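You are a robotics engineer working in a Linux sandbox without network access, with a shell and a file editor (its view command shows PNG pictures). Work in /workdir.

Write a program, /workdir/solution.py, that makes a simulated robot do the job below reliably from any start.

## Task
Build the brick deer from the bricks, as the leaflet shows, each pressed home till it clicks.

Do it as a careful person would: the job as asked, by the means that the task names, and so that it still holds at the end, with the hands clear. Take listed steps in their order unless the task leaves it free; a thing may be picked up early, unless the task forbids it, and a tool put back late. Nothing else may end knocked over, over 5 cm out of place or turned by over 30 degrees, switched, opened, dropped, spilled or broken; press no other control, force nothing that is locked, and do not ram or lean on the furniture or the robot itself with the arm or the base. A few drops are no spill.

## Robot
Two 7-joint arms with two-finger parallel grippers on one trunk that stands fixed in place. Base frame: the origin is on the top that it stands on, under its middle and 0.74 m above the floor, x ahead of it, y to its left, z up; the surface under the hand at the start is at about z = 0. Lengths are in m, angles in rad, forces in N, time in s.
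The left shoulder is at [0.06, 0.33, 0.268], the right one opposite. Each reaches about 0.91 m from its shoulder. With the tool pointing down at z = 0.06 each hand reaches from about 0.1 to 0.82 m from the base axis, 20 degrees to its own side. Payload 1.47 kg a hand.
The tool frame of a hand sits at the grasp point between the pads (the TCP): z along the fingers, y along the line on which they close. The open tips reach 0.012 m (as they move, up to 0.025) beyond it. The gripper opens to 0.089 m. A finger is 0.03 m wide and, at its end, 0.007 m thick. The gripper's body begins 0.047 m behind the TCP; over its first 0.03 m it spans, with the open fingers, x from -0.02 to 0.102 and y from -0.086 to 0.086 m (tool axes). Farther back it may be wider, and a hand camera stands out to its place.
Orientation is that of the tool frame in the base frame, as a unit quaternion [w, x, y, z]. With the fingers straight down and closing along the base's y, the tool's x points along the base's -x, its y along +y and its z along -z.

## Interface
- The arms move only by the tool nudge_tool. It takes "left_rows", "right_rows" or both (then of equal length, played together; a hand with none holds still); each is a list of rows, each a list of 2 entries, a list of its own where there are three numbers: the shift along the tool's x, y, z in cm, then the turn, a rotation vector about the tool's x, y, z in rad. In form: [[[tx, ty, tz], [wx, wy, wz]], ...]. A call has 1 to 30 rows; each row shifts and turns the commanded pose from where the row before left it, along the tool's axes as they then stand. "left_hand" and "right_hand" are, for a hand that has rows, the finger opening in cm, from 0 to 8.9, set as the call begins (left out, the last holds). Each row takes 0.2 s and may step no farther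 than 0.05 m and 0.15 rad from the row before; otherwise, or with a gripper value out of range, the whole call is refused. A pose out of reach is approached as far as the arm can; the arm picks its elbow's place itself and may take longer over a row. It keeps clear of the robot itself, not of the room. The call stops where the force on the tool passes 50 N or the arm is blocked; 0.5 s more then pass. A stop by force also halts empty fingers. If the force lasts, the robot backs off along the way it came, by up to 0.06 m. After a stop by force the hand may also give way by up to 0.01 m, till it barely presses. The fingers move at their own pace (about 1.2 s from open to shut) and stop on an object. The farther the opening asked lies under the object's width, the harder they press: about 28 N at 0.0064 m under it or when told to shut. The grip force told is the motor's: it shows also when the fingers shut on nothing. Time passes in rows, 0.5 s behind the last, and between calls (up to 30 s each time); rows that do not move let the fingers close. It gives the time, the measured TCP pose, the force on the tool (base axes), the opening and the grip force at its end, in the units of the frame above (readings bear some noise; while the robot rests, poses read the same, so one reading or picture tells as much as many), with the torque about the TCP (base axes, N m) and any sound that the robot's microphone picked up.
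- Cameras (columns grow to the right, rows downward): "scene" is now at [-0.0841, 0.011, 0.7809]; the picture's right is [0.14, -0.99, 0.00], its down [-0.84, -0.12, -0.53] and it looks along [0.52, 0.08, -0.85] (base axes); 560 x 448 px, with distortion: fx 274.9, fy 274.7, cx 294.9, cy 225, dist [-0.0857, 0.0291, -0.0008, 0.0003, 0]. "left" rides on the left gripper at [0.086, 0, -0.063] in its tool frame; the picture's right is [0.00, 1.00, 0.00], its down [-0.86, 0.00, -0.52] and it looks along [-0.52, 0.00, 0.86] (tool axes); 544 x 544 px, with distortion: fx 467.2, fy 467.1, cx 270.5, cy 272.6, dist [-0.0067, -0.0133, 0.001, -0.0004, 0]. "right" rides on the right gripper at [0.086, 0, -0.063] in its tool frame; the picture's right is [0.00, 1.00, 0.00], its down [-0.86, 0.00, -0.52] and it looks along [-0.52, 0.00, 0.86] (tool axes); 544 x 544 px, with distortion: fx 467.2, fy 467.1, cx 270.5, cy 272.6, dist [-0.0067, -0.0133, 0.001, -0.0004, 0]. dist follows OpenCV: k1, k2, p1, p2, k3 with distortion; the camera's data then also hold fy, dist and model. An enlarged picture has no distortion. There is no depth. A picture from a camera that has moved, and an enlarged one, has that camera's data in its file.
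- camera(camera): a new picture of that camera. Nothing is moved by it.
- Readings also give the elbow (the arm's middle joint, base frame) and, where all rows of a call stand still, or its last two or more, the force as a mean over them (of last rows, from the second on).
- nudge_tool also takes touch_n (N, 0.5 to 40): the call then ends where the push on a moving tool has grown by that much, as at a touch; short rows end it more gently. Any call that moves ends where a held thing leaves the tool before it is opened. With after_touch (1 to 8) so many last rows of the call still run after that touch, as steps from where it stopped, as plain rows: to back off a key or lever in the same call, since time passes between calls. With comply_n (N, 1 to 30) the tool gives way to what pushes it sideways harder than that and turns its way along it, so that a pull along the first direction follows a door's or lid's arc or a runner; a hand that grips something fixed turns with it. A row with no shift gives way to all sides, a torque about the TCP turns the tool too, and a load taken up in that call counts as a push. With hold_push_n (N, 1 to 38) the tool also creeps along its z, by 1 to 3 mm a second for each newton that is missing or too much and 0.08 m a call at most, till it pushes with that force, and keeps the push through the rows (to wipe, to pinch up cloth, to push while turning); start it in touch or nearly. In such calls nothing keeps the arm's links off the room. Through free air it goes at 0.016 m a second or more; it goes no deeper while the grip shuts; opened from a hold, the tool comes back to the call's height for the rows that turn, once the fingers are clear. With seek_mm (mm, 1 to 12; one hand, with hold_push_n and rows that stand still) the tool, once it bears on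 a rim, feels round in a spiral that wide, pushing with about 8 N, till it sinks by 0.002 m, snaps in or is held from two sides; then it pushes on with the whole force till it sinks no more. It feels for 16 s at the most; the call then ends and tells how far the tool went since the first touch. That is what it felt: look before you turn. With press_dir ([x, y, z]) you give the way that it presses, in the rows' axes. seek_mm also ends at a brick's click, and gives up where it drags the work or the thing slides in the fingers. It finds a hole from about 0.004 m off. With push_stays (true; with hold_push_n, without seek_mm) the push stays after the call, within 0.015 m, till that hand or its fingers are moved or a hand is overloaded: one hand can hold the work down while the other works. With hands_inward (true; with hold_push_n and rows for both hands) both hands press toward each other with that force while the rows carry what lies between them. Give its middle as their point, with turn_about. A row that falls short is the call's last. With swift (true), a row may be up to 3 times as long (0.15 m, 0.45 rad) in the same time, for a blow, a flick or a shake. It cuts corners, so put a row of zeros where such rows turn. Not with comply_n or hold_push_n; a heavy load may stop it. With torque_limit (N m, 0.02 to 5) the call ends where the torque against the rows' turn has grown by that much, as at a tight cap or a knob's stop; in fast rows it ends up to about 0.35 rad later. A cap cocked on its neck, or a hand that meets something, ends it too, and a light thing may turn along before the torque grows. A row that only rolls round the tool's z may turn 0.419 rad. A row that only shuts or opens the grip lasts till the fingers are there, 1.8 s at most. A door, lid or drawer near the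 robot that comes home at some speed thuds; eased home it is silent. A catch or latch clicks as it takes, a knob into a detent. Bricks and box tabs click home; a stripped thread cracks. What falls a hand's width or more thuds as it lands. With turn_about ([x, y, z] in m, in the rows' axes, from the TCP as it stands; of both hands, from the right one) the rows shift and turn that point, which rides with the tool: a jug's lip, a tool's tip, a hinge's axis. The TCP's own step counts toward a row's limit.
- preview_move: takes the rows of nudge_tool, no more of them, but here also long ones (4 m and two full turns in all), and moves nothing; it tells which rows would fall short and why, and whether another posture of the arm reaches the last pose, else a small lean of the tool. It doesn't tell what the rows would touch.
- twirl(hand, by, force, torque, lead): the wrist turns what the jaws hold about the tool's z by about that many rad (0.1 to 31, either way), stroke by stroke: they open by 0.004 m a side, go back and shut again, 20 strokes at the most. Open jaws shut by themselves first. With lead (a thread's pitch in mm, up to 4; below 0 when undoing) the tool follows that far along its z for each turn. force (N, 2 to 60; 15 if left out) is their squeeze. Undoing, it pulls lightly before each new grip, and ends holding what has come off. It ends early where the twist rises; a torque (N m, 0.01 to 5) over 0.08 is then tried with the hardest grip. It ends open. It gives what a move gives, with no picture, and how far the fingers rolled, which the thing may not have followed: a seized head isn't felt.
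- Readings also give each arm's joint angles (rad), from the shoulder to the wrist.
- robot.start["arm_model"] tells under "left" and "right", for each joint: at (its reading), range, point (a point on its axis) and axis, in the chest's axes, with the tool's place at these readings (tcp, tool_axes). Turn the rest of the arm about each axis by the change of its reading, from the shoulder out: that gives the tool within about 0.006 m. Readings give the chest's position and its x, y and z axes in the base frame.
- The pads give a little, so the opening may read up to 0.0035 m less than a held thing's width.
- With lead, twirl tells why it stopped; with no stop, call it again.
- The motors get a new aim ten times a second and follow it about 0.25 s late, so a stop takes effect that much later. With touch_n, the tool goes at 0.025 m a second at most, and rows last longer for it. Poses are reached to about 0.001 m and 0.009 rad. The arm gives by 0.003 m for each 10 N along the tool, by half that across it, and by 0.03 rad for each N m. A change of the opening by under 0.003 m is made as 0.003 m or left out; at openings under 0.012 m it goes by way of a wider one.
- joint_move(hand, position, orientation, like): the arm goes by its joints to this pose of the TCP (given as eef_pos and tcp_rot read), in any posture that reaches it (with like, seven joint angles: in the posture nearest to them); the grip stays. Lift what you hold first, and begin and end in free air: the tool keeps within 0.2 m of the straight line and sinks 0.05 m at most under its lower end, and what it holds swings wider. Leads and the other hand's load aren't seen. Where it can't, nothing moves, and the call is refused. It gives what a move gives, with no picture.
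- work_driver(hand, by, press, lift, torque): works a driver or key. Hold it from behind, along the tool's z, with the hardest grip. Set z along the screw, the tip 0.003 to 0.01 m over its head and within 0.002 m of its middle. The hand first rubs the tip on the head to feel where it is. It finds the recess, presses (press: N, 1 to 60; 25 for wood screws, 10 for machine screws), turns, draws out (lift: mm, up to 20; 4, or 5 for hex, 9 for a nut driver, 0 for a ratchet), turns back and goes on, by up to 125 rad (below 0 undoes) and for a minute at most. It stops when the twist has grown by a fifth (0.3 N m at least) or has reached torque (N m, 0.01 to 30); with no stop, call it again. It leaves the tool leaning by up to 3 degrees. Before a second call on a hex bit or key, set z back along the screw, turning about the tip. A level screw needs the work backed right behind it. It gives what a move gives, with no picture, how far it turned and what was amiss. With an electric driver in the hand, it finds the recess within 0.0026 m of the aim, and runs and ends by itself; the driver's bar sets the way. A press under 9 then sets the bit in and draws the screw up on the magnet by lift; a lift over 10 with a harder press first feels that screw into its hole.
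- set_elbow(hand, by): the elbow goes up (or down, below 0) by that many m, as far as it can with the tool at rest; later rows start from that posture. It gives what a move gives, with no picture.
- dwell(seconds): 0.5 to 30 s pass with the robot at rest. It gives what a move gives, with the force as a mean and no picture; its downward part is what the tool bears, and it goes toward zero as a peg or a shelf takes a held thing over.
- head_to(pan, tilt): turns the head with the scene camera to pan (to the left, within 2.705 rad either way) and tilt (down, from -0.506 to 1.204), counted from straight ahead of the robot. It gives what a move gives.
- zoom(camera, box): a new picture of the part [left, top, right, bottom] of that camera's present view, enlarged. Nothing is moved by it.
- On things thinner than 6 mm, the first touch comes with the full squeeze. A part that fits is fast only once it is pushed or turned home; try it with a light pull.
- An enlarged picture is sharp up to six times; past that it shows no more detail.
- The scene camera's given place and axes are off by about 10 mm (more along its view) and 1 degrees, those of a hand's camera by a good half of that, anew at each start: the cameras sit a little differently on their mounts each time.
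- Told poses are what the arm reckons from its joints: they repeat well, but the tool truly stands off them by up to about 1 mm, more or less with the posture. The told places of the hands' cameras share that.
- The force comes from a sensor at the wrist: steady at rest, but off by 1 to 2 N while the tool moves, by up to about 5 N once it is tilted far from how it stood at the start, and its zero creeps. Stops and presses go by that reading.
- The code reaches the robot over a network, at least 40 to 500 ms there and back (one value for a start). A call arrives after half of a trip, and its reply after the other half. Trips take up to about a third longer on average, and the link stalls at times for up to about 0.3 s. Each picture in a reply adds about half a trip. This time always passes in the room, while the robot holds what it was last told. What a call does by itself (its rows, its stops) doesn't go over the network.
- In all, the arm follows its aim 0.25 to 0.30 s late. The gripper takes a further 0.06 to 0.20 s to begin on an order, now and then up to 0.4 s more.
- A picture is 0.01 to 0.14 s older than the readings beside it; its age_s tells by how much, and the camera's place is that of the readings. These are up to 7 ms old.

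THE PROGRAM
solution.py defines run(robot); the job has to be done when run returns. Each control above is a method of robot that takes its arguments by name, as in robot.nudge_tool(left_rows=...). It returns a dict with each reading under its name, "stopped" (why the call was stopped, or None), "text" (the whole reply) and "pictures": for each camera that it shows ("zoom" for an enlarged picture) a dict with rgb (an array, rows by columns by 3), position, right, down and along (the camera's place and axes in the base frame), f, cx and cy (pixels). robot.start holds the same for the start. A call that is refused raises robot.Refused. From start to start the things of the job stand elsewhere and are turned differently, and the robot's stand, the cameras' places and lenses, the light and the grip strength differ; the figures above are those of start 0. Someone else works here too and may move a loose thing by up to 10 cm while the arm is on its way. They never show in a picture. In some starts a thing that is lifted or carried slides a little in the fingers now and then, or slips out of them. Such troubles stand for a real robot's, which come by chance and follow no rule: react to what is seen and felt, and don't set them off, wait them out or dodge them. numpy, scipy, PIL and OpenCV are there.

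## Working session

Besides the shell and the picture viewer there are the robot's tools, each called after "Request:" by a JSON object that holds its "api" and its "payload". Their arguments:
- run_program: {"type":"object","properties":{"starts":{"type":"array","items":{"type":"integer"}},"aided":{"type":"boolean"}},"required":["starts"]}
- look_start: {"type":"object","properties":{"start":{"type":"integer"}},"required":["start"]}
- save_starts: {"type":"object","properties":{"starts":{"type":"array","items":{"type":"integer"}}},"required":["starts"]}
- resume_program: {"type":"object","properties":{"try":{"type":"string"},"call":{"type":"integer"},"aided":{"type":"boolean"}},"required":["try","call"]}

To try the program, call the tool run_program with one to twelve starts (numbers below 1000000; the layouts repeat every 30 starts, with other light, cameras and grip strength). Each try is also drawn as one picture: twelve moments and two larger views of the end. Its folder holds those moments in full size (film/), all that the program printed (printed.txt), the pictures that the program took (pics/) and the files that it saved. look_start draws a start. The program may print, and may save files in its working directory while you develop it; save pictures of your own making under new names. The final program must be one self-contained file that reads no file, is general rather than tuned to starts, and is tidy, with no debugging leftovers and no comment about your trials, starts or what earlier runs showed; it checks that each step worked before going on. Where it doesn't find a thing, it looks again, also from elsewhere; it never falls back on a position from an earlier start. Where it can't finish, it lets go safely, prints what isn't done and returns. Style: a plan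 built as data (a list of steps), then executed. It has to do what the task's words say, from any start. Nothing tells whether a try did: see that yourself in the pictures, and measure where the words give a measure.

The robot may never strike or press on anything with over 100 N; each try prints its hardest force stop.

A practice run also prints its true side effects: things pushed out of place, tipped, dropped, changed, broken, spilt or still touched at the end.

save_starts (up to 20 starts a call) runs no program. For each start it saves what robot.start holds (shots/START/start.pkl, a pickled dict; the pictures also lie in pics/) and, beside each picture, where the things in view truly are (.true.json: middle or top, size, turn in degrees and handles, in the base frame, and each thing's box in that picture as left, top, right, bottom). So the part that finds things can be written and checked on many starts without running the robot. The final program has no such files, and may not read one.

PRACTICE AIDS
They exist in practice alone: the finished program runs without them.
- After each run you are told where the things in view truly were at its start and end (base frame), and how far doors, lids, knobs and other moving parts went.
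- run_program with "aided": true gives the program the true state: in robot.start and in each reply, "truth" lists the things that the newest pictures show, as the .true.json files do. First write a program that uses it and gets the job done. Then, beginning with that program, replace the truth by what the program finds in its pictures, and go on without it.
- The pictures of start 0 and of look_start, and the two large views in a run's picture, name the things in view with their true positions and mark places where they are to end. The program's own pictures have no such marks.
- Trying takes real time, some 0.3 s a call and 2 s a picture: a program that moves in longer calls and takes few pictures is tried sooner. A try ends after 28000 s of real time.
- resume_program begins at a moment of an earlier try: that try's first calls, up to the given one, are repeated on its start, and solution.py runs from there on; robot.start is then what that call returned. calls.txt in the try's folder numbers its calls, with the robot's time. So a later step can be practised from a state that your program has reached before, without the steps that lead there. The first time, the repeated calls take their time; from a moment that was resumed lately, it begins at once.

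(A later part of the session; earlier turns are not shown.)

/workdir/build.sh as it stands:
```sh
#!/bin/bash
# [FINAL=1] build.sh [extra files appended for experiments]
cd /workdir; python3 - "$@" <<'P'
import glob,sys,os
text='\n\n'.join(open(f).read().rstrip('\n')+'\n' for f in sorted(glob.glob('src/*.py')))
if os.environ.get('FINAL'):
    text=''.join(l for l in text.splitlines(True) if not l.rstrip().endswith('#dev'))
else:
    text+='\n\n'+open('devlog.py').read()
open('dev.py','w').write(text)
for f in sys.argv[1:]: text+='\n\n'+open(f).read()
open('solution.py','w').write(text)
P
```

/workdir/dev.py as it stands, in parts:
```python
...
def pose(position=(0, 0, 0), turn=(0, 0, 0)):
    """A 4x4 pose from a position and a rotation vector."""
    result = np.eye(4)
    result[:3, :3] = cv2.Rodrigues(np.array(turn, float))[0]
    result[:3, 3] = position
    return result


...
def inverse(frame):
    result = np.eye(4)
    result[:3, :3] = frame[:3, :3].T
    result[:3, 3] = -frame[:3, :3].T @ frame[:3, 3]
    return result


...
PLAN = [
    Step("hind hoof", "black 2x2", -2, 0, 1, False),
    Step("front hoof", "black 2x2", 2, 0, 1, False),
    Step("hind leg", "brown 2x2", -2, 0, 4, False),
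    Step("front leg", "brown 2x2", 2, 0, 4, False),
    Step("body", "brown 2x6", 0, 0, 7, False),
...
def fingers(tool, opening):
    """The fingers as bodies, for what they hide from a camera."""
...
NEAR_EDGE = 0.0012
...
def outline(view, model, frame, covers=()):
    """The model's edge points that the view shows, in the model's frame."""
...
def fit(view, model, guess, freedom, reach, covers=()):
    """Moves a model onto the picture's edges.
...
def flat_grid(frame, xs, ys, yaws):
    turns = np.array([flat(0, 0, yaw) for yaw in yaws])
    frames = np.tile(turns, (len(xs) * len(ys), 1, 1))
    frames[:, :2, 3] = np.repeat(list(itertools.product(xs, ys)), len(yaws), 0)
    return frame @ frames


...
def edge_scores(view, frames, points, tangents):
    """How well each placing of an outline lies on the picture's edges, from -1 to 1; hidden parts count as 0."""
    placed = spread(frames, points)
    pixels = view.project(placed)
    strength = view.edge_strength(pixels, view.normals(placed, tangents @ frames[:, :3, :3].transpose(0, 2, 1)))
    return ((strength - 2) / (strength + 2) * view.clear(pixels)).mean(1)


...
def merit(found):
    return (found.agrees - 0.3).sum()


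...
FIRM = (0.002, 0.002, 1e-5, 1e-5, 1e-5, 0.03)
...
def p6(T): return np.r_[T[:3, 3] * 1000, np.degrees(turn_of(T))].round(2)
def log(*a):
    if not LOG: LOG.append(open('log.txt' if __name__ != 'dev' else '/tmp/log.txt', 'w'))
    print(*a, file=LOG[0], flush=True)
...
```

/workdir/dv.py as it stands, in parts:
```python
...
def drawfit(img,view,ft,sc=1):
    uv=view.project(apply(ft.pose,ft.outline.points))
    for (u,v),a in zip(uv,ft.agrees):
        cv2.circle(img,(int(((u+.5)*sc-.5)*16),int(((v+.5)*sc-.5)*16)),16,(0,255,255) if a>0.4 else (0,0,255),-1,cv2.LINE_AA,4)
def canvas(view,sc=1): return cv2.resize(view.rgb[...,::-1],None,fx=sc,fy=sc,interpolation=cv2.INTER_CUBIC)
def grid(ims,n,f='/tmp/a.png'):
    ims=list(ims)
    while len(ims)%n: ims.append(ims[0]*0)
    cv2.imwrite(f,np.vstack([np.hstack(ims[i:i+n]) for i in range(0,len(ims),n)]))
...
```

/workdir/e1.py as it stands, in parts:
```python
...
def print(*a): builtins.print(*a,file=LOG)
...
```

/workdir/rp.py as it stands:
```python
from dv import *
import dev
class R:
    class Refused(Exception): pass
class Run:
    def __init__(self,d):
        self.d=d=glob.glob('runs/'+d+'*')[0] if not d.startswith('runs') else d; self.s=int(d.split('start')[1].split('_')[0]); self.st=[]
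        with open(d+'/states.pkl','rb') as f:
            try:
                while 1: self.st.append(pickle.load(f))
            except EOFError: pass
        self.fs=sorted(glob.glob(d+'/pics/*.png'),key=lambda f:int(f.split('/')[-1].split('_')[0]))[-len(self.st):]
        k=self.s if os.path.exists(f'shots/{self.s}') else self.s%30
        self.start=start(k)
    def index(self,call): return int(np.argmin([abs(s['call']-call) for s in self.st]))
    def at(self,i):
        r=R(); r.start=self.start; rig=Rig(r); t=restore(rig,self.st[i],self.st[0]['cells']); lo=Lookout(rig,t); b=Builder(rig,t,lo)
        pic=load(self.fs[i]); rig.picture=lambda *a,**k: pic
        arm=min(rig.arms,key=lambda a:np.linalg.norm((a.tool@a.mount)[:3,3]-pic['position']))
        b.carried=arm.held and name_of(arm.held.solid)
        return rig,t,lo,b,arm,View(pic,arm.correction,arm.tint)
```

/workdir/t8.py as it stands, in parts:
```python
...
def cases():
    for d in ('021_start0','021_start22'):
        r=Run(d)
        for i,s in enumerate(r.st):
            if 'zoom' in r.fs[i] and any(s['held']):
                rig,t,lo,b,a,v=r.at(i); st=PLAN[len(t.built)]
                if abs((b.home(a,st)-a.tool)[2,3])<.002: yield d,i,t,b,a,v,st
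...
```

```bash
cd /workdir && ls runs/021_start0 && sed -n 1,140p runs/021_start0/log.txt | cut -c1-190
```

```text
calls.txt
film
film.png
log.txt
pics
printed.txt
solution.py
states.pkl
leaflet [ 452.04 -354.26    0.     -0.     -0.    -90.97] 1.1153906968266116
  travel left 1 0.11 [0.05 0.05]
  base fit [462.93  29.35  -0.21   0.27  -0.12   7.65] 0.78 0.0
  travel left 1 0.03 [0.05 0.05]
  base fit [470.65  26.31  -0.54  -0.42   0.03   7.68] 0.74 0.0
  travel left 1 0.16 [0.05 0.05]
  base fit [467.28  34.47  -0.36  -0.1   -0.26   7.65] 0.82 0.0
calibrated left [-4.63  1.59 -0.32  0.28  0.   -0.21] [467.42  29.69   0.     0.     0.     7.85] 1.1 [1.0364 0.9818 0.9818]
  travel left 1 0.05 [0.05 0.05]
  travel right 1 0.01 [0.0425 0.0429]
  base fit [474.85  29.05  -1.53   0.11  -0.1    7.84] 0.77 0.0
  travel right 1 0.01 [0.05 0.05]
  base fit [461.63  30.17   1.16  -0.32  -0.14   7.99] 0.75 0.0
  travel right 1 0.06 [0.05 0.05]
  base fit [472.17  38.01   1.55  -0.04   0.33   7.89] 0.84 0.0
calibrated right [-5.73 -4.85 -0.56 -0.25 -0.08  0.07] [468.61  32.09   0.     0.     0.     7.82] 0.8 [1.0244 0.993  0.9826]
  travel right 1 0.05 [0.0347 0.0393]
  travel left 1 0.02 [0.05 0.05]
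leaflet [ 432.49 -355.39    0.     -0.     -0.    -92.61] 0.4583712803599325
  travel left 1 0.01 [0.05 0.05]
  survey left 8 5 known 8 green 0.0
  travel left 1 0.06 [0.05 0.05]
  survey left 5 2 known 12 green 0.0
  travel left 1 0.01 [0.05 0.05]
  travel right 1 0.02 [0.05 0.05]
  survey right 5 2 known 13 green 0.0
  travel right 1 0.05 [0.05 0.05]
  survey right 2 4 known 14 green 0.0
STEP hind hoof call 39
 take black 2x2 right [275.99 101.49   0.    -0.     0.    -0.04] 0.0 0.032 0.0
  travel right 1 0.03 [0.05 0.05]
  survey right 2 2 known 14 green 0.0
  moved by [-0.57 -0.24  0.02 -0.   -0.02 -0.13] from survey [ 1.29  1.07  0.   -0.02 -0.01 -0.17]
  gripped 0.0317 [-0.28 -0.77  0.29  0.17 -0.14  0.2 ] [-0.6 -0.3  0.4]
  travel right 1 0.03 [0.05 0.05]
  survey right 0 2 known 13 green 0.0
  seat firm [ 0.48  0.04  0.   -0.    0.   -0.  ] 0.9 free [-0.07  0.    0.14 -0.09  0.11 -0.02] 0.9
  held firm [-2.47  1.   -0.   -0.    0.    0.25] 0.55 free [-2.35  1.04 -0.15 -0.01  0.06  0.1 ] 0.56
  seat firm [ 0.24 -0.38  0.    0.    0.   -0.03] 0.77 free [-0.15  0.06  0.3   0.18  0.    0.06] 0.81
  held firm [ 0.71 -0.13  0.   -0.   -0.    0.26] 0.59 free [-0.2  -0.05  0.64 -0.    0.76  0.08] 0.57
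  seat firm [-0.1   0.1   0.    0.    0.   -0.01] 0.8 free [-0.04  0.02  0.1   0.21 -0.03  0.08] 0.82
  at [ 0.58  0.28 -0.91  0.35  0.05  0.03] [-0.5  0.3 -0.1]
  at [ 0.31  0.04 -0.01  0.35  0.05  0.03] [-0.6 -0.1  0.2]
   press [-0.1 -0.1  2.6] [-0.09 -0.01 -3.2   0.46  0.06  0.03] []
   press [-0.4  0.4  5.3] [ 0.04 -0.2  -3.1   0.24 -0.07  0.03] []
   press [1.1 0.7 6. ] [ 0.43 -0.85 -3.11  0.23  0.16  0.14] []
   press [1.5 0.5 9.3] [ 0.42 -0.75 -2.81  0.34  0.16  0.14] []
   press [ 0.5  0.8 10.9] [ 0.43 -0.85 -2.81  0.34  0.16  0.14] []
   press [ 1.9  1.7 10.1] [ 0.72 -0.71 -1.21  0.43  0.52  0.14] []
   press [2.3 1.3 9.5] [ 0.74 -0.8  -0.01  0.43  0.52  0.14] ['heard: click']
   ease [-1.  -1.2  4.7] [ 0.43 -0.75 -0.01  0.45  0.29  0.14]
   ease [-0.2 -0.4  3.1] [ 0.21 -0.68 -0.01  0.45  0.29  0.14]
   ease [ 0.9 -0.7  0.4] [-0.71  0.1  -0.1   0.45  0.29  0.14]
  held firm [-0.22  0.02  0.   -0.   -0.    0.14] 0.62 free [ 0.05  0.01 -0.19 -0.02 -0.56  0.13] 0.65
  seat firm [-0.17 -0.07  0.    0.    0.    0.24] 0.8 free [-0.05  0.02  0.13  0.17 -0.05  0.07] 0.81
  BIAS black 2x2 [-0.39  0.1  -0.1   0.45  0.29  0.52]
   open [-0.62  0.21 -0.    0.45  0.29  0.14] [ 0.3 -0.7  0.4]
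STEP front hoof call 71
 take black 2x2 left [649.48   4.13  -0.    -0.    -0.01  14.26] 0.0 0.032 0.0
  travel right 1 0.06 [0.0342 0.0393]
  travel left 1 0.02 [0.05 0.05]
  survey left 3 2 known 13 green 0.0
  moved by [ 0.05  0.14  0.1  -0.    0.01  0.01] from survey [-2.31 -1.57  0.   -0.01  0.01  0.17]
  gripped 0.0317 [ 0.04  0.45  0.68  0.01 -0.01  0.05] [ 0.3 -0.2  0.2]
  travel left 1 0.04 [0.05 0.05]
  survey left 0 1 known 12 green 0.0
  seat firm [-2.32 -1.51 -0.   -0.   -0.    0.33] 0.76 free [-0.04 -0.11 -0.23 -0.13 -0.07  0.03] 0.77
  held firm [-1.97 -0.4  -0.   -0.   -0.    0.17] 0.6 free [-1.73 -0.39 -0.16 -0.02 -0.74  0.11] 0.64
  seat firm [-0.28 -0.02 -0.   -0.   -0.   -0.03] 0.74 free [-0.01 -0.09 -0.13 -0.09 -0.06  0.01] 0.75
  at [-1.02  0.05 -0.6  -0.    0.18  0.07] [0.2 0.  0. ]
  at [-0.12  0.18 -0.5  -0.    0.18  0.07] [ 0.  -0.1  0.1]
   press [-1.   0.9  4. ] [-0.69  0.61 -3.   -0.    0.18  0.07] []
   press [ 1.1 -1.2  5.1] [-0.47  0.44 -2.8  -0.3  -0.17  0.07] []
   press [ 2.2 -0.5  6.4] [-0.42  0.14 -2.7  -0.23 -0.08  0.07] []
   press [ 1.8 -1.1  7.6] [-0.11  0.08 -2.7   0.18 -0.13  0.07] []
   press [ 0.6 -0.5 11. ] [-0.11  0.08 -2.4   0.18 -0.13  0.07] []
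   press [ 2.7 -2.1  9. ] [ 0.24 -0.27 -0.8   0.02 -0.15  0.07] []
   press [ 2.1 -1.1 10. ] [ 0.03 -0.2  -0.4   0.48  0.21  0.07] []
   press [ 1.  -0.1 12.4] [ 0.12 -0.08  0.2   0.32  0.2   0.07] ['heard: click']
   ease [-1.   1.   5.8] [-0.83  0.89  0.1   0.24  0.11  0.14]
   ease [-0.4 -0.5  2.7] [-1.5   2.    0.2   0.24  0.11  0.14]
   ease [0.4 0.2 0.3] [-2.01  2.03  0.1   0.24  0.11  0.07]
  held firm [ 0.22  0.09  0.   -0.   -0.    0.04] 0.61 free [ 0.19  0.11  0.13 -0.02 -0.66  0.06] 0.66
  seat firm [ 0.08  0.46 -0.   -0.   -0.    0.03] 0.76 free [-0.01 -0.1  -0.07 -0.17 -0.04  0.  ] 0.76
  BIAS black 2x2 [-0.24  0.01  0.1   0.24  0.11  0.14]
   open [-1.9   1.95  0.    0.28 -0.37  0.07] [ 0.2 -0.2 -0.1]
STEP hind leg call 104
 take brown 2x2 right [ 615.52 -113.96   -0.02    0.      0.01   70.37] 0.0 0.032 0.0
  travel left 1 0.01 [0.05 0.05]
  travel right 1 0.03 [0.05 0.05]
  survey right 1 3 known 12 green 0.0
  moved by [-0.48 -0.31  0.05 -0.01 -0.02 -0.  ] from survey [-0.49  0.57 -0.   -0.02  0.02 -0.1 ]
  gripped 0.0317 [ 0.13 -0.27  0.47 -0.17 -0.11  0.22] [-0.1 -0.1  0.4]
  travel right 1 0.01 [0.05 0.05]
  survey right 0 1 known 11 green 0.0
  seat firm [ 2.11  2.39  0.   -0.    0.   -0.06] 0.85 free [-0.06 -0.    0.27 -0.02  0.22  0.  ] 0.86
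  held firm [-2.73  0.99 -0.   -0.    0.    0.01] 0.64 free [-3.39  1.03  0.43 -0.    0.97 -0.06] 0.67
  seat firm [ 0.22  0.1   0.    0.   -0.    0.02] 0.72 free [-0.1  -0.06  0.23  0.23  0.    0.08] 0.75
  held firm [ 0.36 -0.    0.    0.   -0.   -0.12] 0.65 free [-0.5   0.02  0.59 -0.    0.96 -0.14] 0.68
  seat firm [-0.11 -0.08  0.    0.    0.   -0.02] 0.75 free [-0.07 -0.04  0.16  0.17  0.05  0.06] 0.77
  at [ 0.45  0.14 -0.09 -0.21 -0.02  0.  ] [ 0.  -0.5  0.3]
  at [-0.6   0.4   0.21 -0.21 -0.02  0.  ] [-0.4 -0.5  0.3]
  at [ 0.82  0.39  0.11 -0.21 -0.02  0.  ] [-0.3  0.   0. ]
  at [-0.57 -0.51  0.31 -0.21 -0.02  0.  ] [-0.2  0.1  0.3]
   press [ 0.9 -0.2  2.2] [-0.76  0.07 -3.39 -0.21 -0.14  0.  ] []
   press [1.  0.6 5.1] [-0.46  0.12 -3.19  0.01  0.11 -0.11] []
   press [1.7 1.2 6.3] [ 0.1  -0.31 -2.99 -0.1  -0.01 -0.11] []
   press [1.2 1.1 7.7] [ 0.11 -0.41 -2.79 -0.09 -0.13 -0.11] []
   press [ 0.1  1.6 10.6] [-0.29 -0.37 -2.39 -0.02  0.45 -0.11] []
   press [1.6 2.2 9.1] [ 0.27 -0.79 -0.59 -0.02  0.45 -0.23] []
   press [ 1.3  1.  10.2] [ 0.27 -0.79 -0.09 -0.01  0.34 -0.11] ['heard: click']
   ease [-1.8 -1.2  6.6] [-0.4  -0.28 -0.19 -0.13  0.44 -0.23]
   ease [-0.2 -0.2  0.6] [-1.47  0.88 -0.08 -0.13  0.44 -0.23]
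  held firm [-0.35 -0.47 -0.    0.    0.    0.1 ] 0.62 free [-0.92 -0.48  0.22  0.01  1.24  0.11] 0.64
  seat firm [ 0.06 -0.38  0.    0.    0.   -0.04] 0.76 free [-0.07 -0.04  0.16  0.2   0.02  0.08] 0.79
  BIAS brown 2x2 [-0.29 -0.09 -0.09 -0.13  0.44 -0.17]
   open [-1.59  0.97  0.02 -0.13  0.44 -0.23] [-0.4  0.1  0.5]
STEP front leg call 139
 take brown 2x2 right [197.64  99.4   -0.05  -0.01  -0.01   0.58] 0.0 0.032 0.0
  travel right 1 0.15 [0.05 0.05]
  survey right 1 1 known 11 green 0.0
  moved by [-0.23 -0.13  0.14 -0.01 -0.03 -0.01] from survey [-0.34 -0.57 -0.   -0.03 -0.01  0.07]
  gripped 0.0317 [ 0.24  0.8  -0.26 -0.07  0.11 -0.  ] [-0.4  0.3  0.7]
  travel right 1 0.01 [0.05 0.05]
  survey right 0 4 known 10 green 0.0
  seat firm [-0.87 -0.07  0.   -0.   -0.   -0.02] 0.84 free [ 0.06  0.09  0.2  -0.25 -0.09  0.05] 0.85
  held firm [-0.26 -1.04 -0.    0.    0.    0.51] 0.63 free [-0.28 -1.06 -0.08  0.    0.88  0.38] 0.7
  seat firm [-0.15 -0.03  0.   -0.   -0.   -0.04] 0.77 free [ 0.06  0.09  0.13 -0.26 -0.03  0.09] 0.79
  at [ 0.76 -0.03 -0.54  0.01 -0.34  0.46] [0.2 0.  0.3]
  at [-0.35 -0.1  -0.65  0.01 -0.34  0.46] [-0.1  0.1  0.2]
   press [-0.9 -0.7  2.9] [ 0.13 -0.53 -3.15  0.01 -0.34  0.46] []
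   press [1.1 0.4 4. ] [-0.31 -0.29 -3.05  0.21  0.02  0.46] []
   press [-0.1 -0.3  7.5] [-0.41 -0.31 -2.65  0.02 -0.46  0.46] []
   press [0.7 0.8 9.3] [-0.51 -0.32 -2.55 -0.1  -0.35  0.46] []
   press [ 1.   1.3 11.6] [-0.53 -0.22 -2.35 -0.1  -0.46  0.46] []
   press [ 2.1  1.7 10. ] [-1.55  0.53 -0.05 -0.21 -0.47  0.46] ['heard: click']
   ease [-1.6 -1.2  6. ] [-1.    0.21  0.05 -0.19 -0.7   0.46]
   ease [-0.4 -0.2  0.6] [-0.45 -0.11  0.05 -0.19 -0.7   0.46]
  held firm [ 0.23 -0.23 -0.    0.    0.   -0.21] 0.63 free [-0.28 -0.2   0.22  0.01  1.23 -0.2 ] 0.69
  seat firm [ 0.13 -0.02 -0.   -0.   -0.   -0.07] 0.8 free [-0.    0.08 -0.   -0.27 -0.03  0.1 ] 0.83
```

View /workdir/runs/021_start0/film.png

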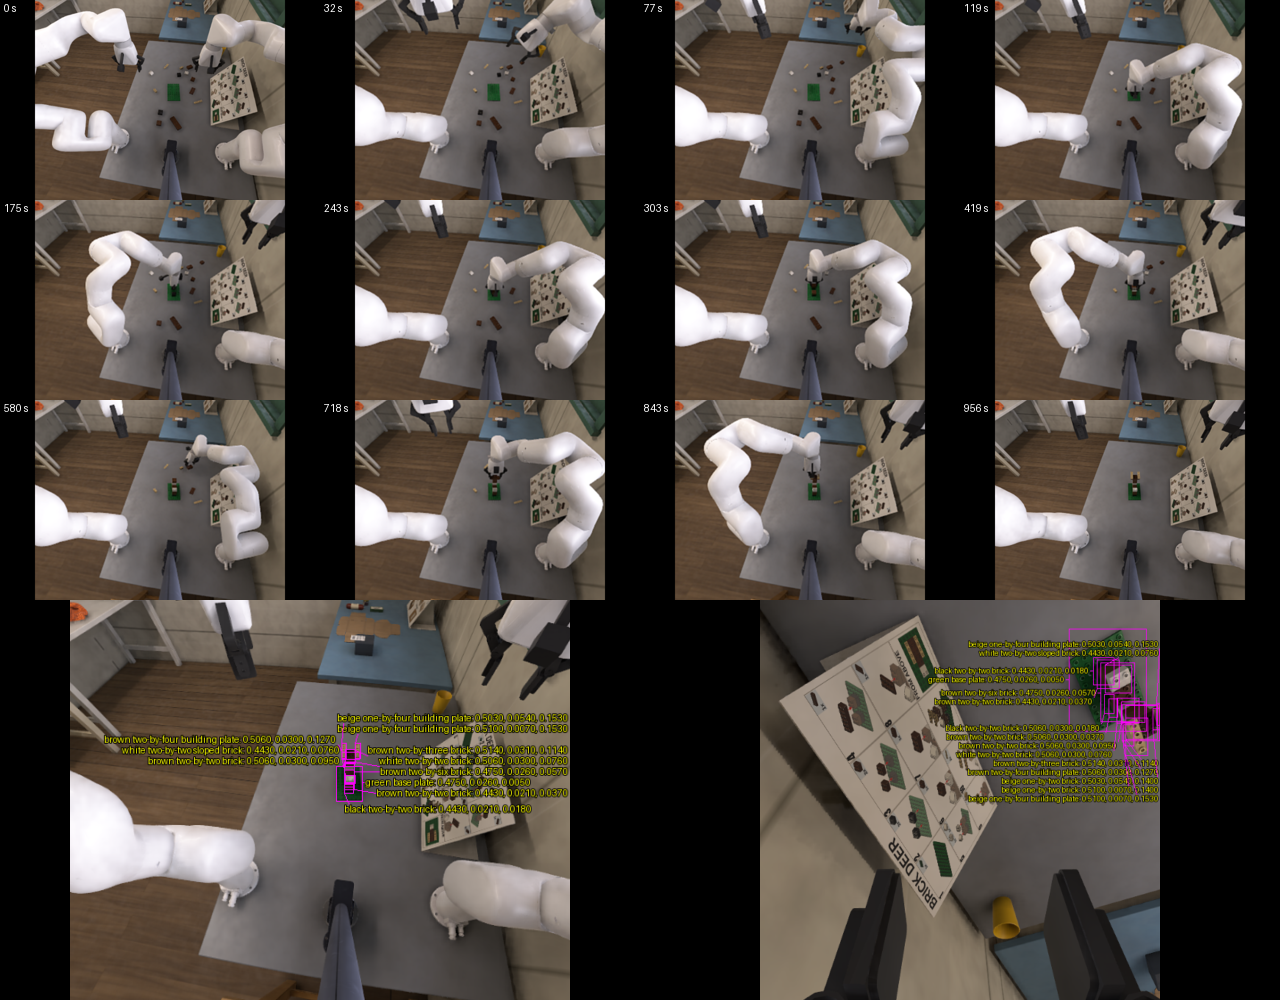

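```bash
cd /workdir && grep -n "STEP body" -A48 runs/021_start0/log.txt | cut -c1-150 | sed -n 8,48p; echo ------; tail -62 runs/021_start25/log.txt | cut -c1-150
```

```text
150-  travel left 1 0.01 [0.05 0.05]
151-  survey left 0 4 known 9 green 0.0
152-  seat firm [-0.74 -2.17 -0.   -0.    0.    0.05] 0.74 free [ 0.04  0.02  0.24 -0.06  0.3  -0.03] 0.76
153-  held firm [ 0.24  0.44  0.   -0.   -0.   -0.12] 0.68 free [ 0.1   0.44  0.19 -0.03 -0.08 -0.14] 0.7
154-  seat firm [ 0.    0.13  0.   -0.    0.   -0.04] 0.69 free [ 0.06  0.04  0.07 -0.17  0.24 -0.01] 0.71
155-  at [ 0.09 -0.03 -0.59  0.    0.13  0.06] [ 0.3 -0.3 -0.5]
156-   press [-1.   1.1  3.9] [ 0.43  0.32 -3.69  0.    0.13  0.06] []
157-   press [0.2 0.6 6. ] [ 0.44  0.22 -3.39 -0.21 -0.11  0.06] []
158-   press [ 0.3 -0.2  7.5] [-0.15 -0.57 -3.39  0.02 -0.1   0.06] []
159-   press [ 0.3  0.8 10.3] [-0.17 -0.47 -3.29  0.13 -0.09  0.06] []
160-   press [-0.5  0.5 13.3] [ 0.01 -0.24 -3.09  0.5  -0.41  0.06] []
161-   press [ 0.8 -1.8 15.2] [-0.07 -0.45 -2.89  0.14 -0.2   0.06] []
162-   press [ 1.8 -1.4 16.1] [-0.38 -0.39 -2.99  0.26 -0.31  0.06] []
163-   press [ 0.9 -0.5 18.4] [-0.28 -0.38 -2.89  0.26 -0.31  0.06] []
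164-   press [ 2.1 -1.8 19. ] [ 0.02 -0.34 -2.39  0.29 -0.77  0.06] []
165-   press [ 3.  -2.2 17.1] [ 0.06 -0.54 -0.29  0.18 -0.77  0.06] []
166-   press [ 1.3  0.1 20.1] [-0.05 -0.45 -0.09  0.29 -0.77  0.06] ['heard: click']
167-   ease [-2.   1.3  8.5] [ 0.18  0.08  0.01  0.51 -0.64 -0.06]
168-   ease [0.3 0.6 3.6] [ 2.3   1.49 -0.2   0.51 -0.52 -0.06]
169-   ease [-0.7  0.4  4. ] [ 2.69  1.64 -0.2   0.38 -0.42 -0.06]
170-  held firm [ 0.06 -0.06  0.   -0.    0.    0.25] 0.58 free [-0.22 -0.04  0.45 -0.05  0.19  0.21] 0.64
171-  seat firm [-0.37  0.11 -0.   -0.    0.   -0.17] 0.76 free [-0.07 -0.   -0.28 -0.14  0.07  0.04] 0.77
172-  BIAS brown 2x6 [ 0.43  0.06 -0.19  0.38 -0.42  0.02]
173-   open [ 2.7   1.54 -0.1   0.38 -0.3  -0.06] [ 0.1  0.1 -0.1]
174-STEP tail call 201
175- take white slope left [ 634.75  240.22   -0.03   -0.      0.   -117.59] 0.0 0.032 0.0
176-  travel left 1 0.03 [0.05 0.05]
177-  survey left 1 0 known 9 green 0.0
178-  moved by [-0.3  -0.06 -0.   -0.    0.01 -0.25] from survey [-0.47  0.03 -0.    0.   -0.01  0.6 ]
179-  gripped 0.0317 [-0.41  0.66 -0.04 -0.1  -0.07 -0.33] [0.  0.  0.1]
180-  travel left 1 0.02 [0.05 0.05]
181-  survey left 0 3 known 8 green 0.0
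182-  seat firm [-0.03  0.52 -0.   -0.   -0.   -0.16] 0.8 free [ 0.08 -0.01 -0.03 -0.13 -0.53  0.01] 0.83
183-  held firm [-0.78  0.39  0.    0.   -0.   -0.41] 0.46 free [-1.57  0.45  0.62 -0.    0.78 -0.49] 0.5
184-  seat firm [-0.15 -0.16 -0.   -0.    0.   -0.  ] 0.83 free [-0.04 -0.   -0.15 -0.02 -0.06 -0.  ] 0.83
185-  at [-0.14  0.26  0.13  0.1   0.3  -0.62] [ 0.2  0.  -0.4]
186-   press [-1.1  0.8  4.1] [ 0.23  0.51 -3.67  0.1   0.3  -0.51] []
187-   press [-0.2 -0.6  6. ] [ 0.16  0.29 -3.47 -0.26  0.51 -0.51] []
188-   press [ 0.4 -0.1  7.7] [ 0.16  0.29 -3.37 -0.02  0.29 -0.51] []
189-   press [ 1.6 -0.8  9.5] [-0.1  -0.04 -2.67 -0.15  0.52 -0.51] []
190-   press [ 2.  -1.4  7.7] [-1.01 -0.77 -0.67  0.23 -0.03 -0.51] []
------
  travel right 2 0.04 [0.0211 0.0221]
  survey right 4 2 known 12 green 0.0
  travel right 2 0.13 [0.05 0.05]
  survey right 6 3 known 13 green 1.2
  travel right 1 0.03 [0.05 0.05]
  travel left 1 0.05 [0.05 0.05]
  survey left 7 1 known 14 green 0.0
STEP hind hoof call 38
 take black 2x2 left [ 314.66 -203.78   -0.01   -0.     -0.     80.92] 0.0 0.032 0.0
  travel left 1 0.02 [0.05 0.05]
  survey left 2 1 known 14 green 0.0
  moved by [-0.7  -0.15  0.07 -0.02  0.01 -0.05] from survey [ 1.53  0.73  0.    0.03  0.01 -0.41]
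  gripped 0.0316 [-0.29  0.35 -0.33 -0.06 -0.08  0.32] [ 0.  -0.1  0.5]
  travel left 1 0.02 [0.05 0.05]
  survey left 1 2 known 13 green 0.0
  seat firm [-0.18  1.58  0.    0.   -0.   -0.25] 0.75 free [-0.36 -0.07  0.92  0.21  0.28  0.05] 0.8
  held firm [-1.33  0.08 -0.   -0.    0.    0.35] 0.44 free [-1.37  0.01 -0.14  0.01  0.98  0.35] 0.47
  seat firm [ 0.93 -0.6   0.    0.    0.    0.11] 0.52 free [-0.48  0.14  1.02  0.33  0.13  0.  ] 0.71
  at [ 0.21  0.27 -0.09  0.25  0.01  0.61] [0.2 0.1 0.5]
   press [-0.6 -0.6  2.2] [ 0.53 -0.41 -4.09  0.25  0.01  0.61] []
   press [ 0.4 -0.3  5.4] [ 0.43 -0.42 -4.09  0.16  0.09  0.61] []
   press [ 1.2 -1.   6.1] [-0.08 -0.05 -4.19 -0.15 -0.24  0.61] []
   press [ 1.1 -2.2  7.7] [-0.28 -0.06 -4.19  0.01 -0.08  0.61] []
   press [ 0.9 -1.4  9.9] [-0.19  0.05 -4.19  0.09 -0.16  0.45] []
   press [ 0.6 -0.5 12.2] [-0.19  0.05 -4.19  0.09 -0.16  0.45] []
   press [-0.3 -1.2 13.3] [-0.18 -0.05 -4.19  0.02 -0.4   0.61] []
   press [ 1.  -2.3 14.4] [-0.19  0.05 -4.19  0.02 -0.4   0.61] []
   press [-0.1 -0.3 17.1] [-0.19  0.05 -4.19  0.02 -0.4   0.61] []
   press [-0.4 -0.8 20. ] [-0.19  0.05 -4.19  0.02 -0.4   0.61] []
   press [-0.3 -0.8 21.9] [-0.09  0.15 -4.19  0.18 -0.56  0.61] []
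   press [ 0.1 -1.  22.3] [-0.1   0.25 -4.19  0.18 -0.56  0.61] []
   press [-1.2  0.  26.1] [-0.19  0.15 -4.09  0.18 -0.56  0.61] []
   ease [-1.   4.2 12.6] [ 1.53 -0.26 -3.99  0.35 -0.72  0.45]
   ease [-0.3  1.7  4.5] [ 3.47 -0.97 -3.99  0.18 -0.4   0.45]
   ease [-0.9  1.   2.7] [ 3.99 -1.34 -3.79  0.1  -0.48  0.61]
  held firm [ 0.05 -0.1   0.    0.    0.   -0.29] 0.41 free [ 0.07 -0.12 -0.12  0.01  0.98 -0.24] 0.44
  seat firm [-3.62 -1.07  0.    0.    0.    0.04] 0.42 free [-0.57  0.18  1.22  0.32  0.15 -0.06] 0.67
  held firm [ 0.26 -0.25 -0.    0.    0.    0.21] 0.44 free [ 0.56 -0.29 -0.38  0.    0.71  0.29] 0.48
  seat firm [-0.14 -0.06  0.    0.    0.   -0.04] 0.49 free [-0.54  0.07  1.1   0.31  0.18  0.02] 0.7
  at [ 0.24 -0.6  -0.79  0.    0.09  0.04] [0.1 0.3 0.3]
  at [0.19 0.3  0.21 0.   0.09 0.04] [0.  0.5 0.2]
   press [-0.4  0.7  2.7] [ 0.9   0.13 -3.89  0.    0.09  0.04] []
   press [ 0.1 -0.8  5.5] [ 0.29  0.3  -4.09  0.08  0.33 -0.12] []
   press [ 0.  -0.6  7.4] [ 0.29  0.3  -4.09  0.16  0.41 -0.12] []
   press [ 0.7 -1.4  8. ] [ 0.08  0.39 -4.09 -0.    0.25  0.04] []
   press [ 0.   0.1 12.3] [ 0.18  0.4  -4.09  0.    0.09 -0.12] []
   press [ 0.9 -1.2 13. ] [ 0.28  0.4  -3.99  0.01 -0.08  0.04] []
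   press [ 0.6 -3.  14.1] [ 0.38  0.41 -3.99  0.01 -0.24  0.04] []
   press [ 1.5 -2.5 15.2] [ 0.38  0.41 -3.99  0.09 -0.32  0.04] []
   press [ 0.5 -2.3 17.8] [ 0.48  0.41 -3.99  0.09 -0.32  0.04] []
   press [ 1.4 -2.1 19.4] [ 0.48  0.41 -3.99  0.09 -0.16  0.04] []
   press [ 1.3 -0.8 21.7] [ 0.48  0.41 -3.99  0.09 -0.16  0.04] []
   press [-0.4 -1.6 23. ] [ 0.49  0.31 -3.89 -0.31 -0.25  0.04] []
   press [ 0.3 -2.9 21. ] [ 0.49  0.21 -3.79 -0.31 -0.25 -0.12] []
   press [ 1.9 -3.4 20.2] [ 0.5   0.11 -3.79 -0.32 -0.08 -0.12] []
   press [ 1.   0.5 25.2] [ 0.5   0.11 -3.79 -0.16 -0.08 -0.12] []
   ease [-2.2  3.2 13.3] [ 2.64 -0.78 -3.59 -0.31 -0.25 -0.12]
   ease [-0.9  2.3  7.9] [ 4.07 -1.32 -3.79  0.    0.09 -0.12]
   ease [-0.1 -0.1  0.9] [ 5.81 -2.03 -3.59  0.08  0.33 -0.12]
  held firm [-0.38  0.67 -0.   -0.    0.   -0.21] 0.39 free [ 0.11  0.68 -0.48 -0.01  0.43 -0.4 ] 0.44
  seat firm [-2.18 -1.94 -0.    0.   -0.   -0.04] 0.22 free [-0.26 -0.09  0.55  0.21  0.48  0.13] 0.23
SETBACK the work is not where it was
```

```bash
cd /workdir
./build.sh; cat > t9.py <<'E'
from rp import *
import itertools
def wide(view, arm):
    covers=fingers(arm.tool,arm.opening)
    t0=time.time()
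    cands=[]
    for z in np.arange(-0.006,0.0091,0.003):
      for tilt in np.arange(-0.24,0.25,0.08):
        mid=arm.tool@pose((0,0,z),(0,tilt,0))
        lines=outline(view,[arm.held],mid,covers)
        frames=flat_grid(mid,np.arange(-0.012,0.0121,0.0005),np.arange(-0.0015,0.0016,0.00075),[0])
        sc=edge_scores(view,frames,lines.points[::2],lines.tangents[::2])
        cands.append((sc.max(),frames[sc.argmax()]))
    cands.sort(key=lambda c:-c[0])
    fits=[fit(view,[arm.held],f,(0.002,0.001,0.003,0.003,0.06,0.02),NEAR_EDGE,covers) for _,f in cands[:5]]
    return fits,time.time()-t0
ims=[]
for d in ('021_start22','021_start25','021_start0'):
    r=Run(d)
    for i,s in enumerate(r.st):
        if any(s['held']) and 'zoom' not in r.fs[i]:
            rig,t,lo,b,a,v=r.at(i)
            if a.held is None: continue
            fits,dt=wide(v,a)
            nom=fit(v,[a.held],a.tool,FIRM,.004,fingers(a.tool,a.opening))
            best=max(fits,key=merit)
            print(d[4:],i,PLAN[len(t.built)].kind,'nom',p6(inverse(a.tool)@nom.pose)[[0,1,2,4]],round(nom.support,2),round(merit(nom)),'wide',p6(inverse(a.tool)@best.pose)[[0,1,2,4]],round(best.support,2),[round(merit(f)) for f in fits],round(dt,1))
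            if d=='021_start22' and len(t.built)==4:
                for f in (nom,best):
                    im=canvas(v,2); drawfit(im,v,f,2); ims.append(im[200:1088,200:900])
grid(ims,2)
E
python3 t9.py
```

```text
start22 19 black 2x2 nom [-1.33  1.   -0.   -0.  ] 0.54 35 wide [-0.19  1.   -1.01 -0.11] 0.67 [56, 55, 29, 28, 55] 0.3
start22 24 black 2x2 nom [-2.23  0.77 -0.   -0.  ] 0.44 20 wide [ 0.09  0.9  -1.56 -0.38] 0.65 [53, 53, 27, 53, 53] 0.3
start22 29 brown 2x2 nom [-1.32  1.15 -0.   -0.  ] 0.57 39 wide [-0.44  1.2  -0.75 -0.13] 0.66 [53, 52, 52, 28, 18] 0.3
start22 34 brown 2x2 nom [-1.17  1.39 -0.   -0.  ] 0.53 33 wide [ 0.06  1.4  -1.06 -0.19] 0.67 [56, 32, 56, 56, 55] 0.3
start22 39 brown 2x6 nom [0.14 1.6  0.   0.  ] 0.23 -22 wide [ 3.19  0.36  4.41 -1.  ] 0.77 [180, 180, 180, 179, 17] 0.4
start25 15 black 2x2 nom [-1.04 -0.24 -0.    0.  ] 0.56 38 wide [-0.71 -0.32 -0.45  0.47] 0.57 [41, 41, 42, 40, 41] 0.2
start0 15 black 2x2 nom [-2.18  0.85  0.    0.  ] 0.59 42 wide [-2.98  0.9   0.6   0.36] 0.62 [45, 46, 45, 47, 18] 0.2
start0 21 black 2x2 nom [-2.32  0.18 -0.    0.  ] 0.61 46 wide [-2.41  0.19  0.09 -0.  ] 0.61 [45, 46, 45, 45, 46] 0.2
start0 26 brown 2x2 nom [-2.56  0.79  0.    0.  ] 0.66 52 wide [-3.1   0.79  0.33  0.52] 0.7 [58, 58, 58, 57, 32] 0.2
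start0 32 brown 2x2 nom [-1.2 -1.  -0.   0. ] 0.66 52 wide [-0.23 -1.07 -0.87  0.57] 0.69 [58, 58, 57, 59, 56] 0.2
start0 37 brown 2x6 nom [ 0.22  0.62  0.   -0.  ] 0.69 147 wide [ 0.14  0.62  0.11 -0.09] 0.69 [149, 149, 4, 149, 149] 0.4
start0 42 white slope nom [0.03 0.29 0.   0.  ] 0.42 15 wide [-1.06  0.42  1.09 -0.24] 0.53 [7, 27, 26, 27, 18] 0.2
start0 47 white 2x2 nom [-3.31  1.02 -0.    0.  ] 0.71 59 wide [-3.13  1.   -0.21  0.28] 0.71 [60, 59, 60, 59, 59] 0.2
start0 53 brown 2x2 nom [-0.33  0.41  0.   -0.  ] 0.71 66 wide [-1.01  0.5   0.43  0.11] 0.76 [73, 72, 39, 72, 72] 0.2
start0 56 brown 2x2 nom [-0.78 -0.18 -0.    0.  ] 0.65 55 wide [-0.66 -0.19 -0.21  0.28] 0.66 [56, 56, 57, 56, 56] 0.2
start0 61 brown 2x3 nom [-3.63  1.81 -0.   -0.  ] 0.73 90 wide [-3.27  1.8  -0.26 -0.12] 0.74 [93, 92, 92, 92, 32] 0.3
start0 64 brown 2x3 nom [0.31 0.31 0.   0.  ] 0.56 55 wide [-0.47  0.43  0.77 -0.36] 0.63 [70, 70, 70, 70, 68] 0.3
start0 69 brown 2x4 plate nom [ 0.04 -0.99  0.    0.  ] 0.6 80 wide [-0.93 -0.87  0.76  0.43] 0.76 [119, 119, 119, 119, 119] 0.3
start0 74 beige 1x2 nom [-1.54 -1.43  0.    0.  ] 0.74 41 wide [-3.02 -1.3   1.04  1.19] 0.81 [46, 45, 47, 44, 21] 0.2
start0 79 beige 1x2 nom [-3.41  1.3   0.    0.  ] 0.69 37 wide [-3.95  1.3   0.27  0.55] 0.71 [39, 39, 39, 19, 21] 0.2
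start0 82 beige 1x2 nom [-0.21 -1.01  0.    0.  ] 0.6 28 wide [-0.77 -0.92  0.5   0.44] 0.63 [31, 28, 28, 11, 6] 0.2
start0 88 beige 1x4 plate nom [-0.06 -0.73  0.    0.  ] 0.64 50 wide [-0.76 -0.66  0.87 -0.42] 0.66 [52, 52, 52, 15, 45] 0.2
start0 93 beige 1x4 plate nom [ 1.42 -0.65  0.    0.  ] 0.74 75 wide [ 0.76 -0.54  0.56  0.44] 0.8 [86, 85, 86, 81, 85] 0.2
```

```bash
cd /workdir && cat > pr.py <<'E'
import re,sys,glob
for d in sys.argv[1:]:
  for f in sorted(glob.glob(f'runs/{d}*/log.txt')):
    cur=[];name=''
    for l in open(f):
        if l.startswith('STEP'): name=l[5:].split(' call')[0]
        if l.startswith('   press'):
            n=[float(x) for x in re.findall(r'-?\d+\.?\d*',l.replace('heard',''))[:9]]
            cur.append(f"{n[2]:.0f}:{n[5]:.1f}"+('*' if 'click' in l else ''))
        elif cur: print(f.split('/')[1][4:],name[:12].ljust(12),' '.join(cur)); cur=[]
E
python3 pr.py 021; grep -h "heard" runs/021_start0/calls.txt | head -3; sed -n 60,66p runs/021_start0/calls.txt | cut -c1-200
```

```text
start0 hind hoof    3:-3.2 5:-3.1 6:-3.1 9:-2.8 11:-2.8 10:-1.2 10:-0.0*
start0 front hoof   4:-3.0 5:-2.8 6:-2.7 8:-2.7 11:-2.4 9:-0.8 10:-0.4 12:0.2*
start0 hind leg     2:-3.4 5:-3.2 6:-3.0 8:-2.8 11:-2.4 9:-0.6 10:-0.1*
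start0 front leg    3:-3.1 4:-3.0 8:-2.6 9:-2.5 12:-2.4 10:-0.1*
start0 body         4:-3.7 6:-3.4 8:-3.4 10:-3.3 13:-3.1 15:-2.9 16:-3.0 18:-2.9 19:-2.4 17:-0.3 20:-0.1*
start0 tail         4:-3.7 6:-3.5 8:-3.4 10:-2.7 8:-0.7 10:-0.2*
start0 chest        3:-3.3 6:-3.1 8:-2.9 10:-2.6 9:-0.1*
start0 neck         4:-2.9 6:-2.8 7:-2.6 9:-2.6 8:-0.7 10:0.1*
start0 head         4:-3.1 5:-2.9 7:-2.8 9:-2.7 8:-0.3 9:-0.1 11:-0.0*
start0 brow         3:-3.4 4:-3.2 7:-3.1 9:-2.8 11:-2.8 10:-0.0*
start0 right antler 3:-3.1 5:-2.9 6:-1.8 7:-0.4*
start0 left antler' 4:-3.1 5:-1.9 5:-0.1*
start0 right antler 4:-3.4 5:-2.6 5:-0.3*
start0 left antler' 4:-3.1 5:-2.7 5:-0.4 7:-0.1*
start22 hind hoof    2:-4.9 3:-4.8 5:-4.7 6:-4.2 8:-4.1 9:-4.0 7:-2.8 9:-2.4 9:-2.2 11:-1.7 14:-1.6 16:-1.5*
start22 front hoof   3:-4.8 4:-4.8 4:-4.8 7:-4.7 8:-4.5 8:-4.5 10:-4.2 10:-4.2 9:-3.1 10:-2.9 10:-2.2 10:-2.2 12:-1.9 12:-1.8*
start22 hind leg     3:-4.2 4:-4.1 5:-4.0 7:-4.0 8:-3.7 10:-3.5 11:-2.8 10:-2.8 9:-1.5 12:-1.1*
start22 front leg    3:-5.3 6:-5.0 7:-4.9 7:-4.6 9:-4.3 9:-4.2 10:-3.7 9:-2.9 9:-2.9 10:-2.1 10:-1.9*
start25 hind hoof    2:-4.1 5:-4.1 6:-4.2 8:-4.2 10:-4.2 12:-4.2 13:-4.2 14:-4.2 17:-4.2 20:-4.2 22:-4.2 22:-4.2 26:-4.1
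start25 hind hoof    3:-3.9 6:-4.1 7:-4.1 8:-4.1 12:-4.1 13:-4.0 14:-4.0 15:-4.0 18:-4.0 19:-4.0 22:-4.0 23:-3.9 21:-3.8 20:-3.8 25:-3.8
60 117.8 s nudge_tool
61 119.5 s nudge_tool
62 121.1 s nudge_tool
63 122.8 s nudge_tool
64 124.5 s nudge_tool
65 127.1 s nudge_tool
66 129.0 s nudge_tool
```

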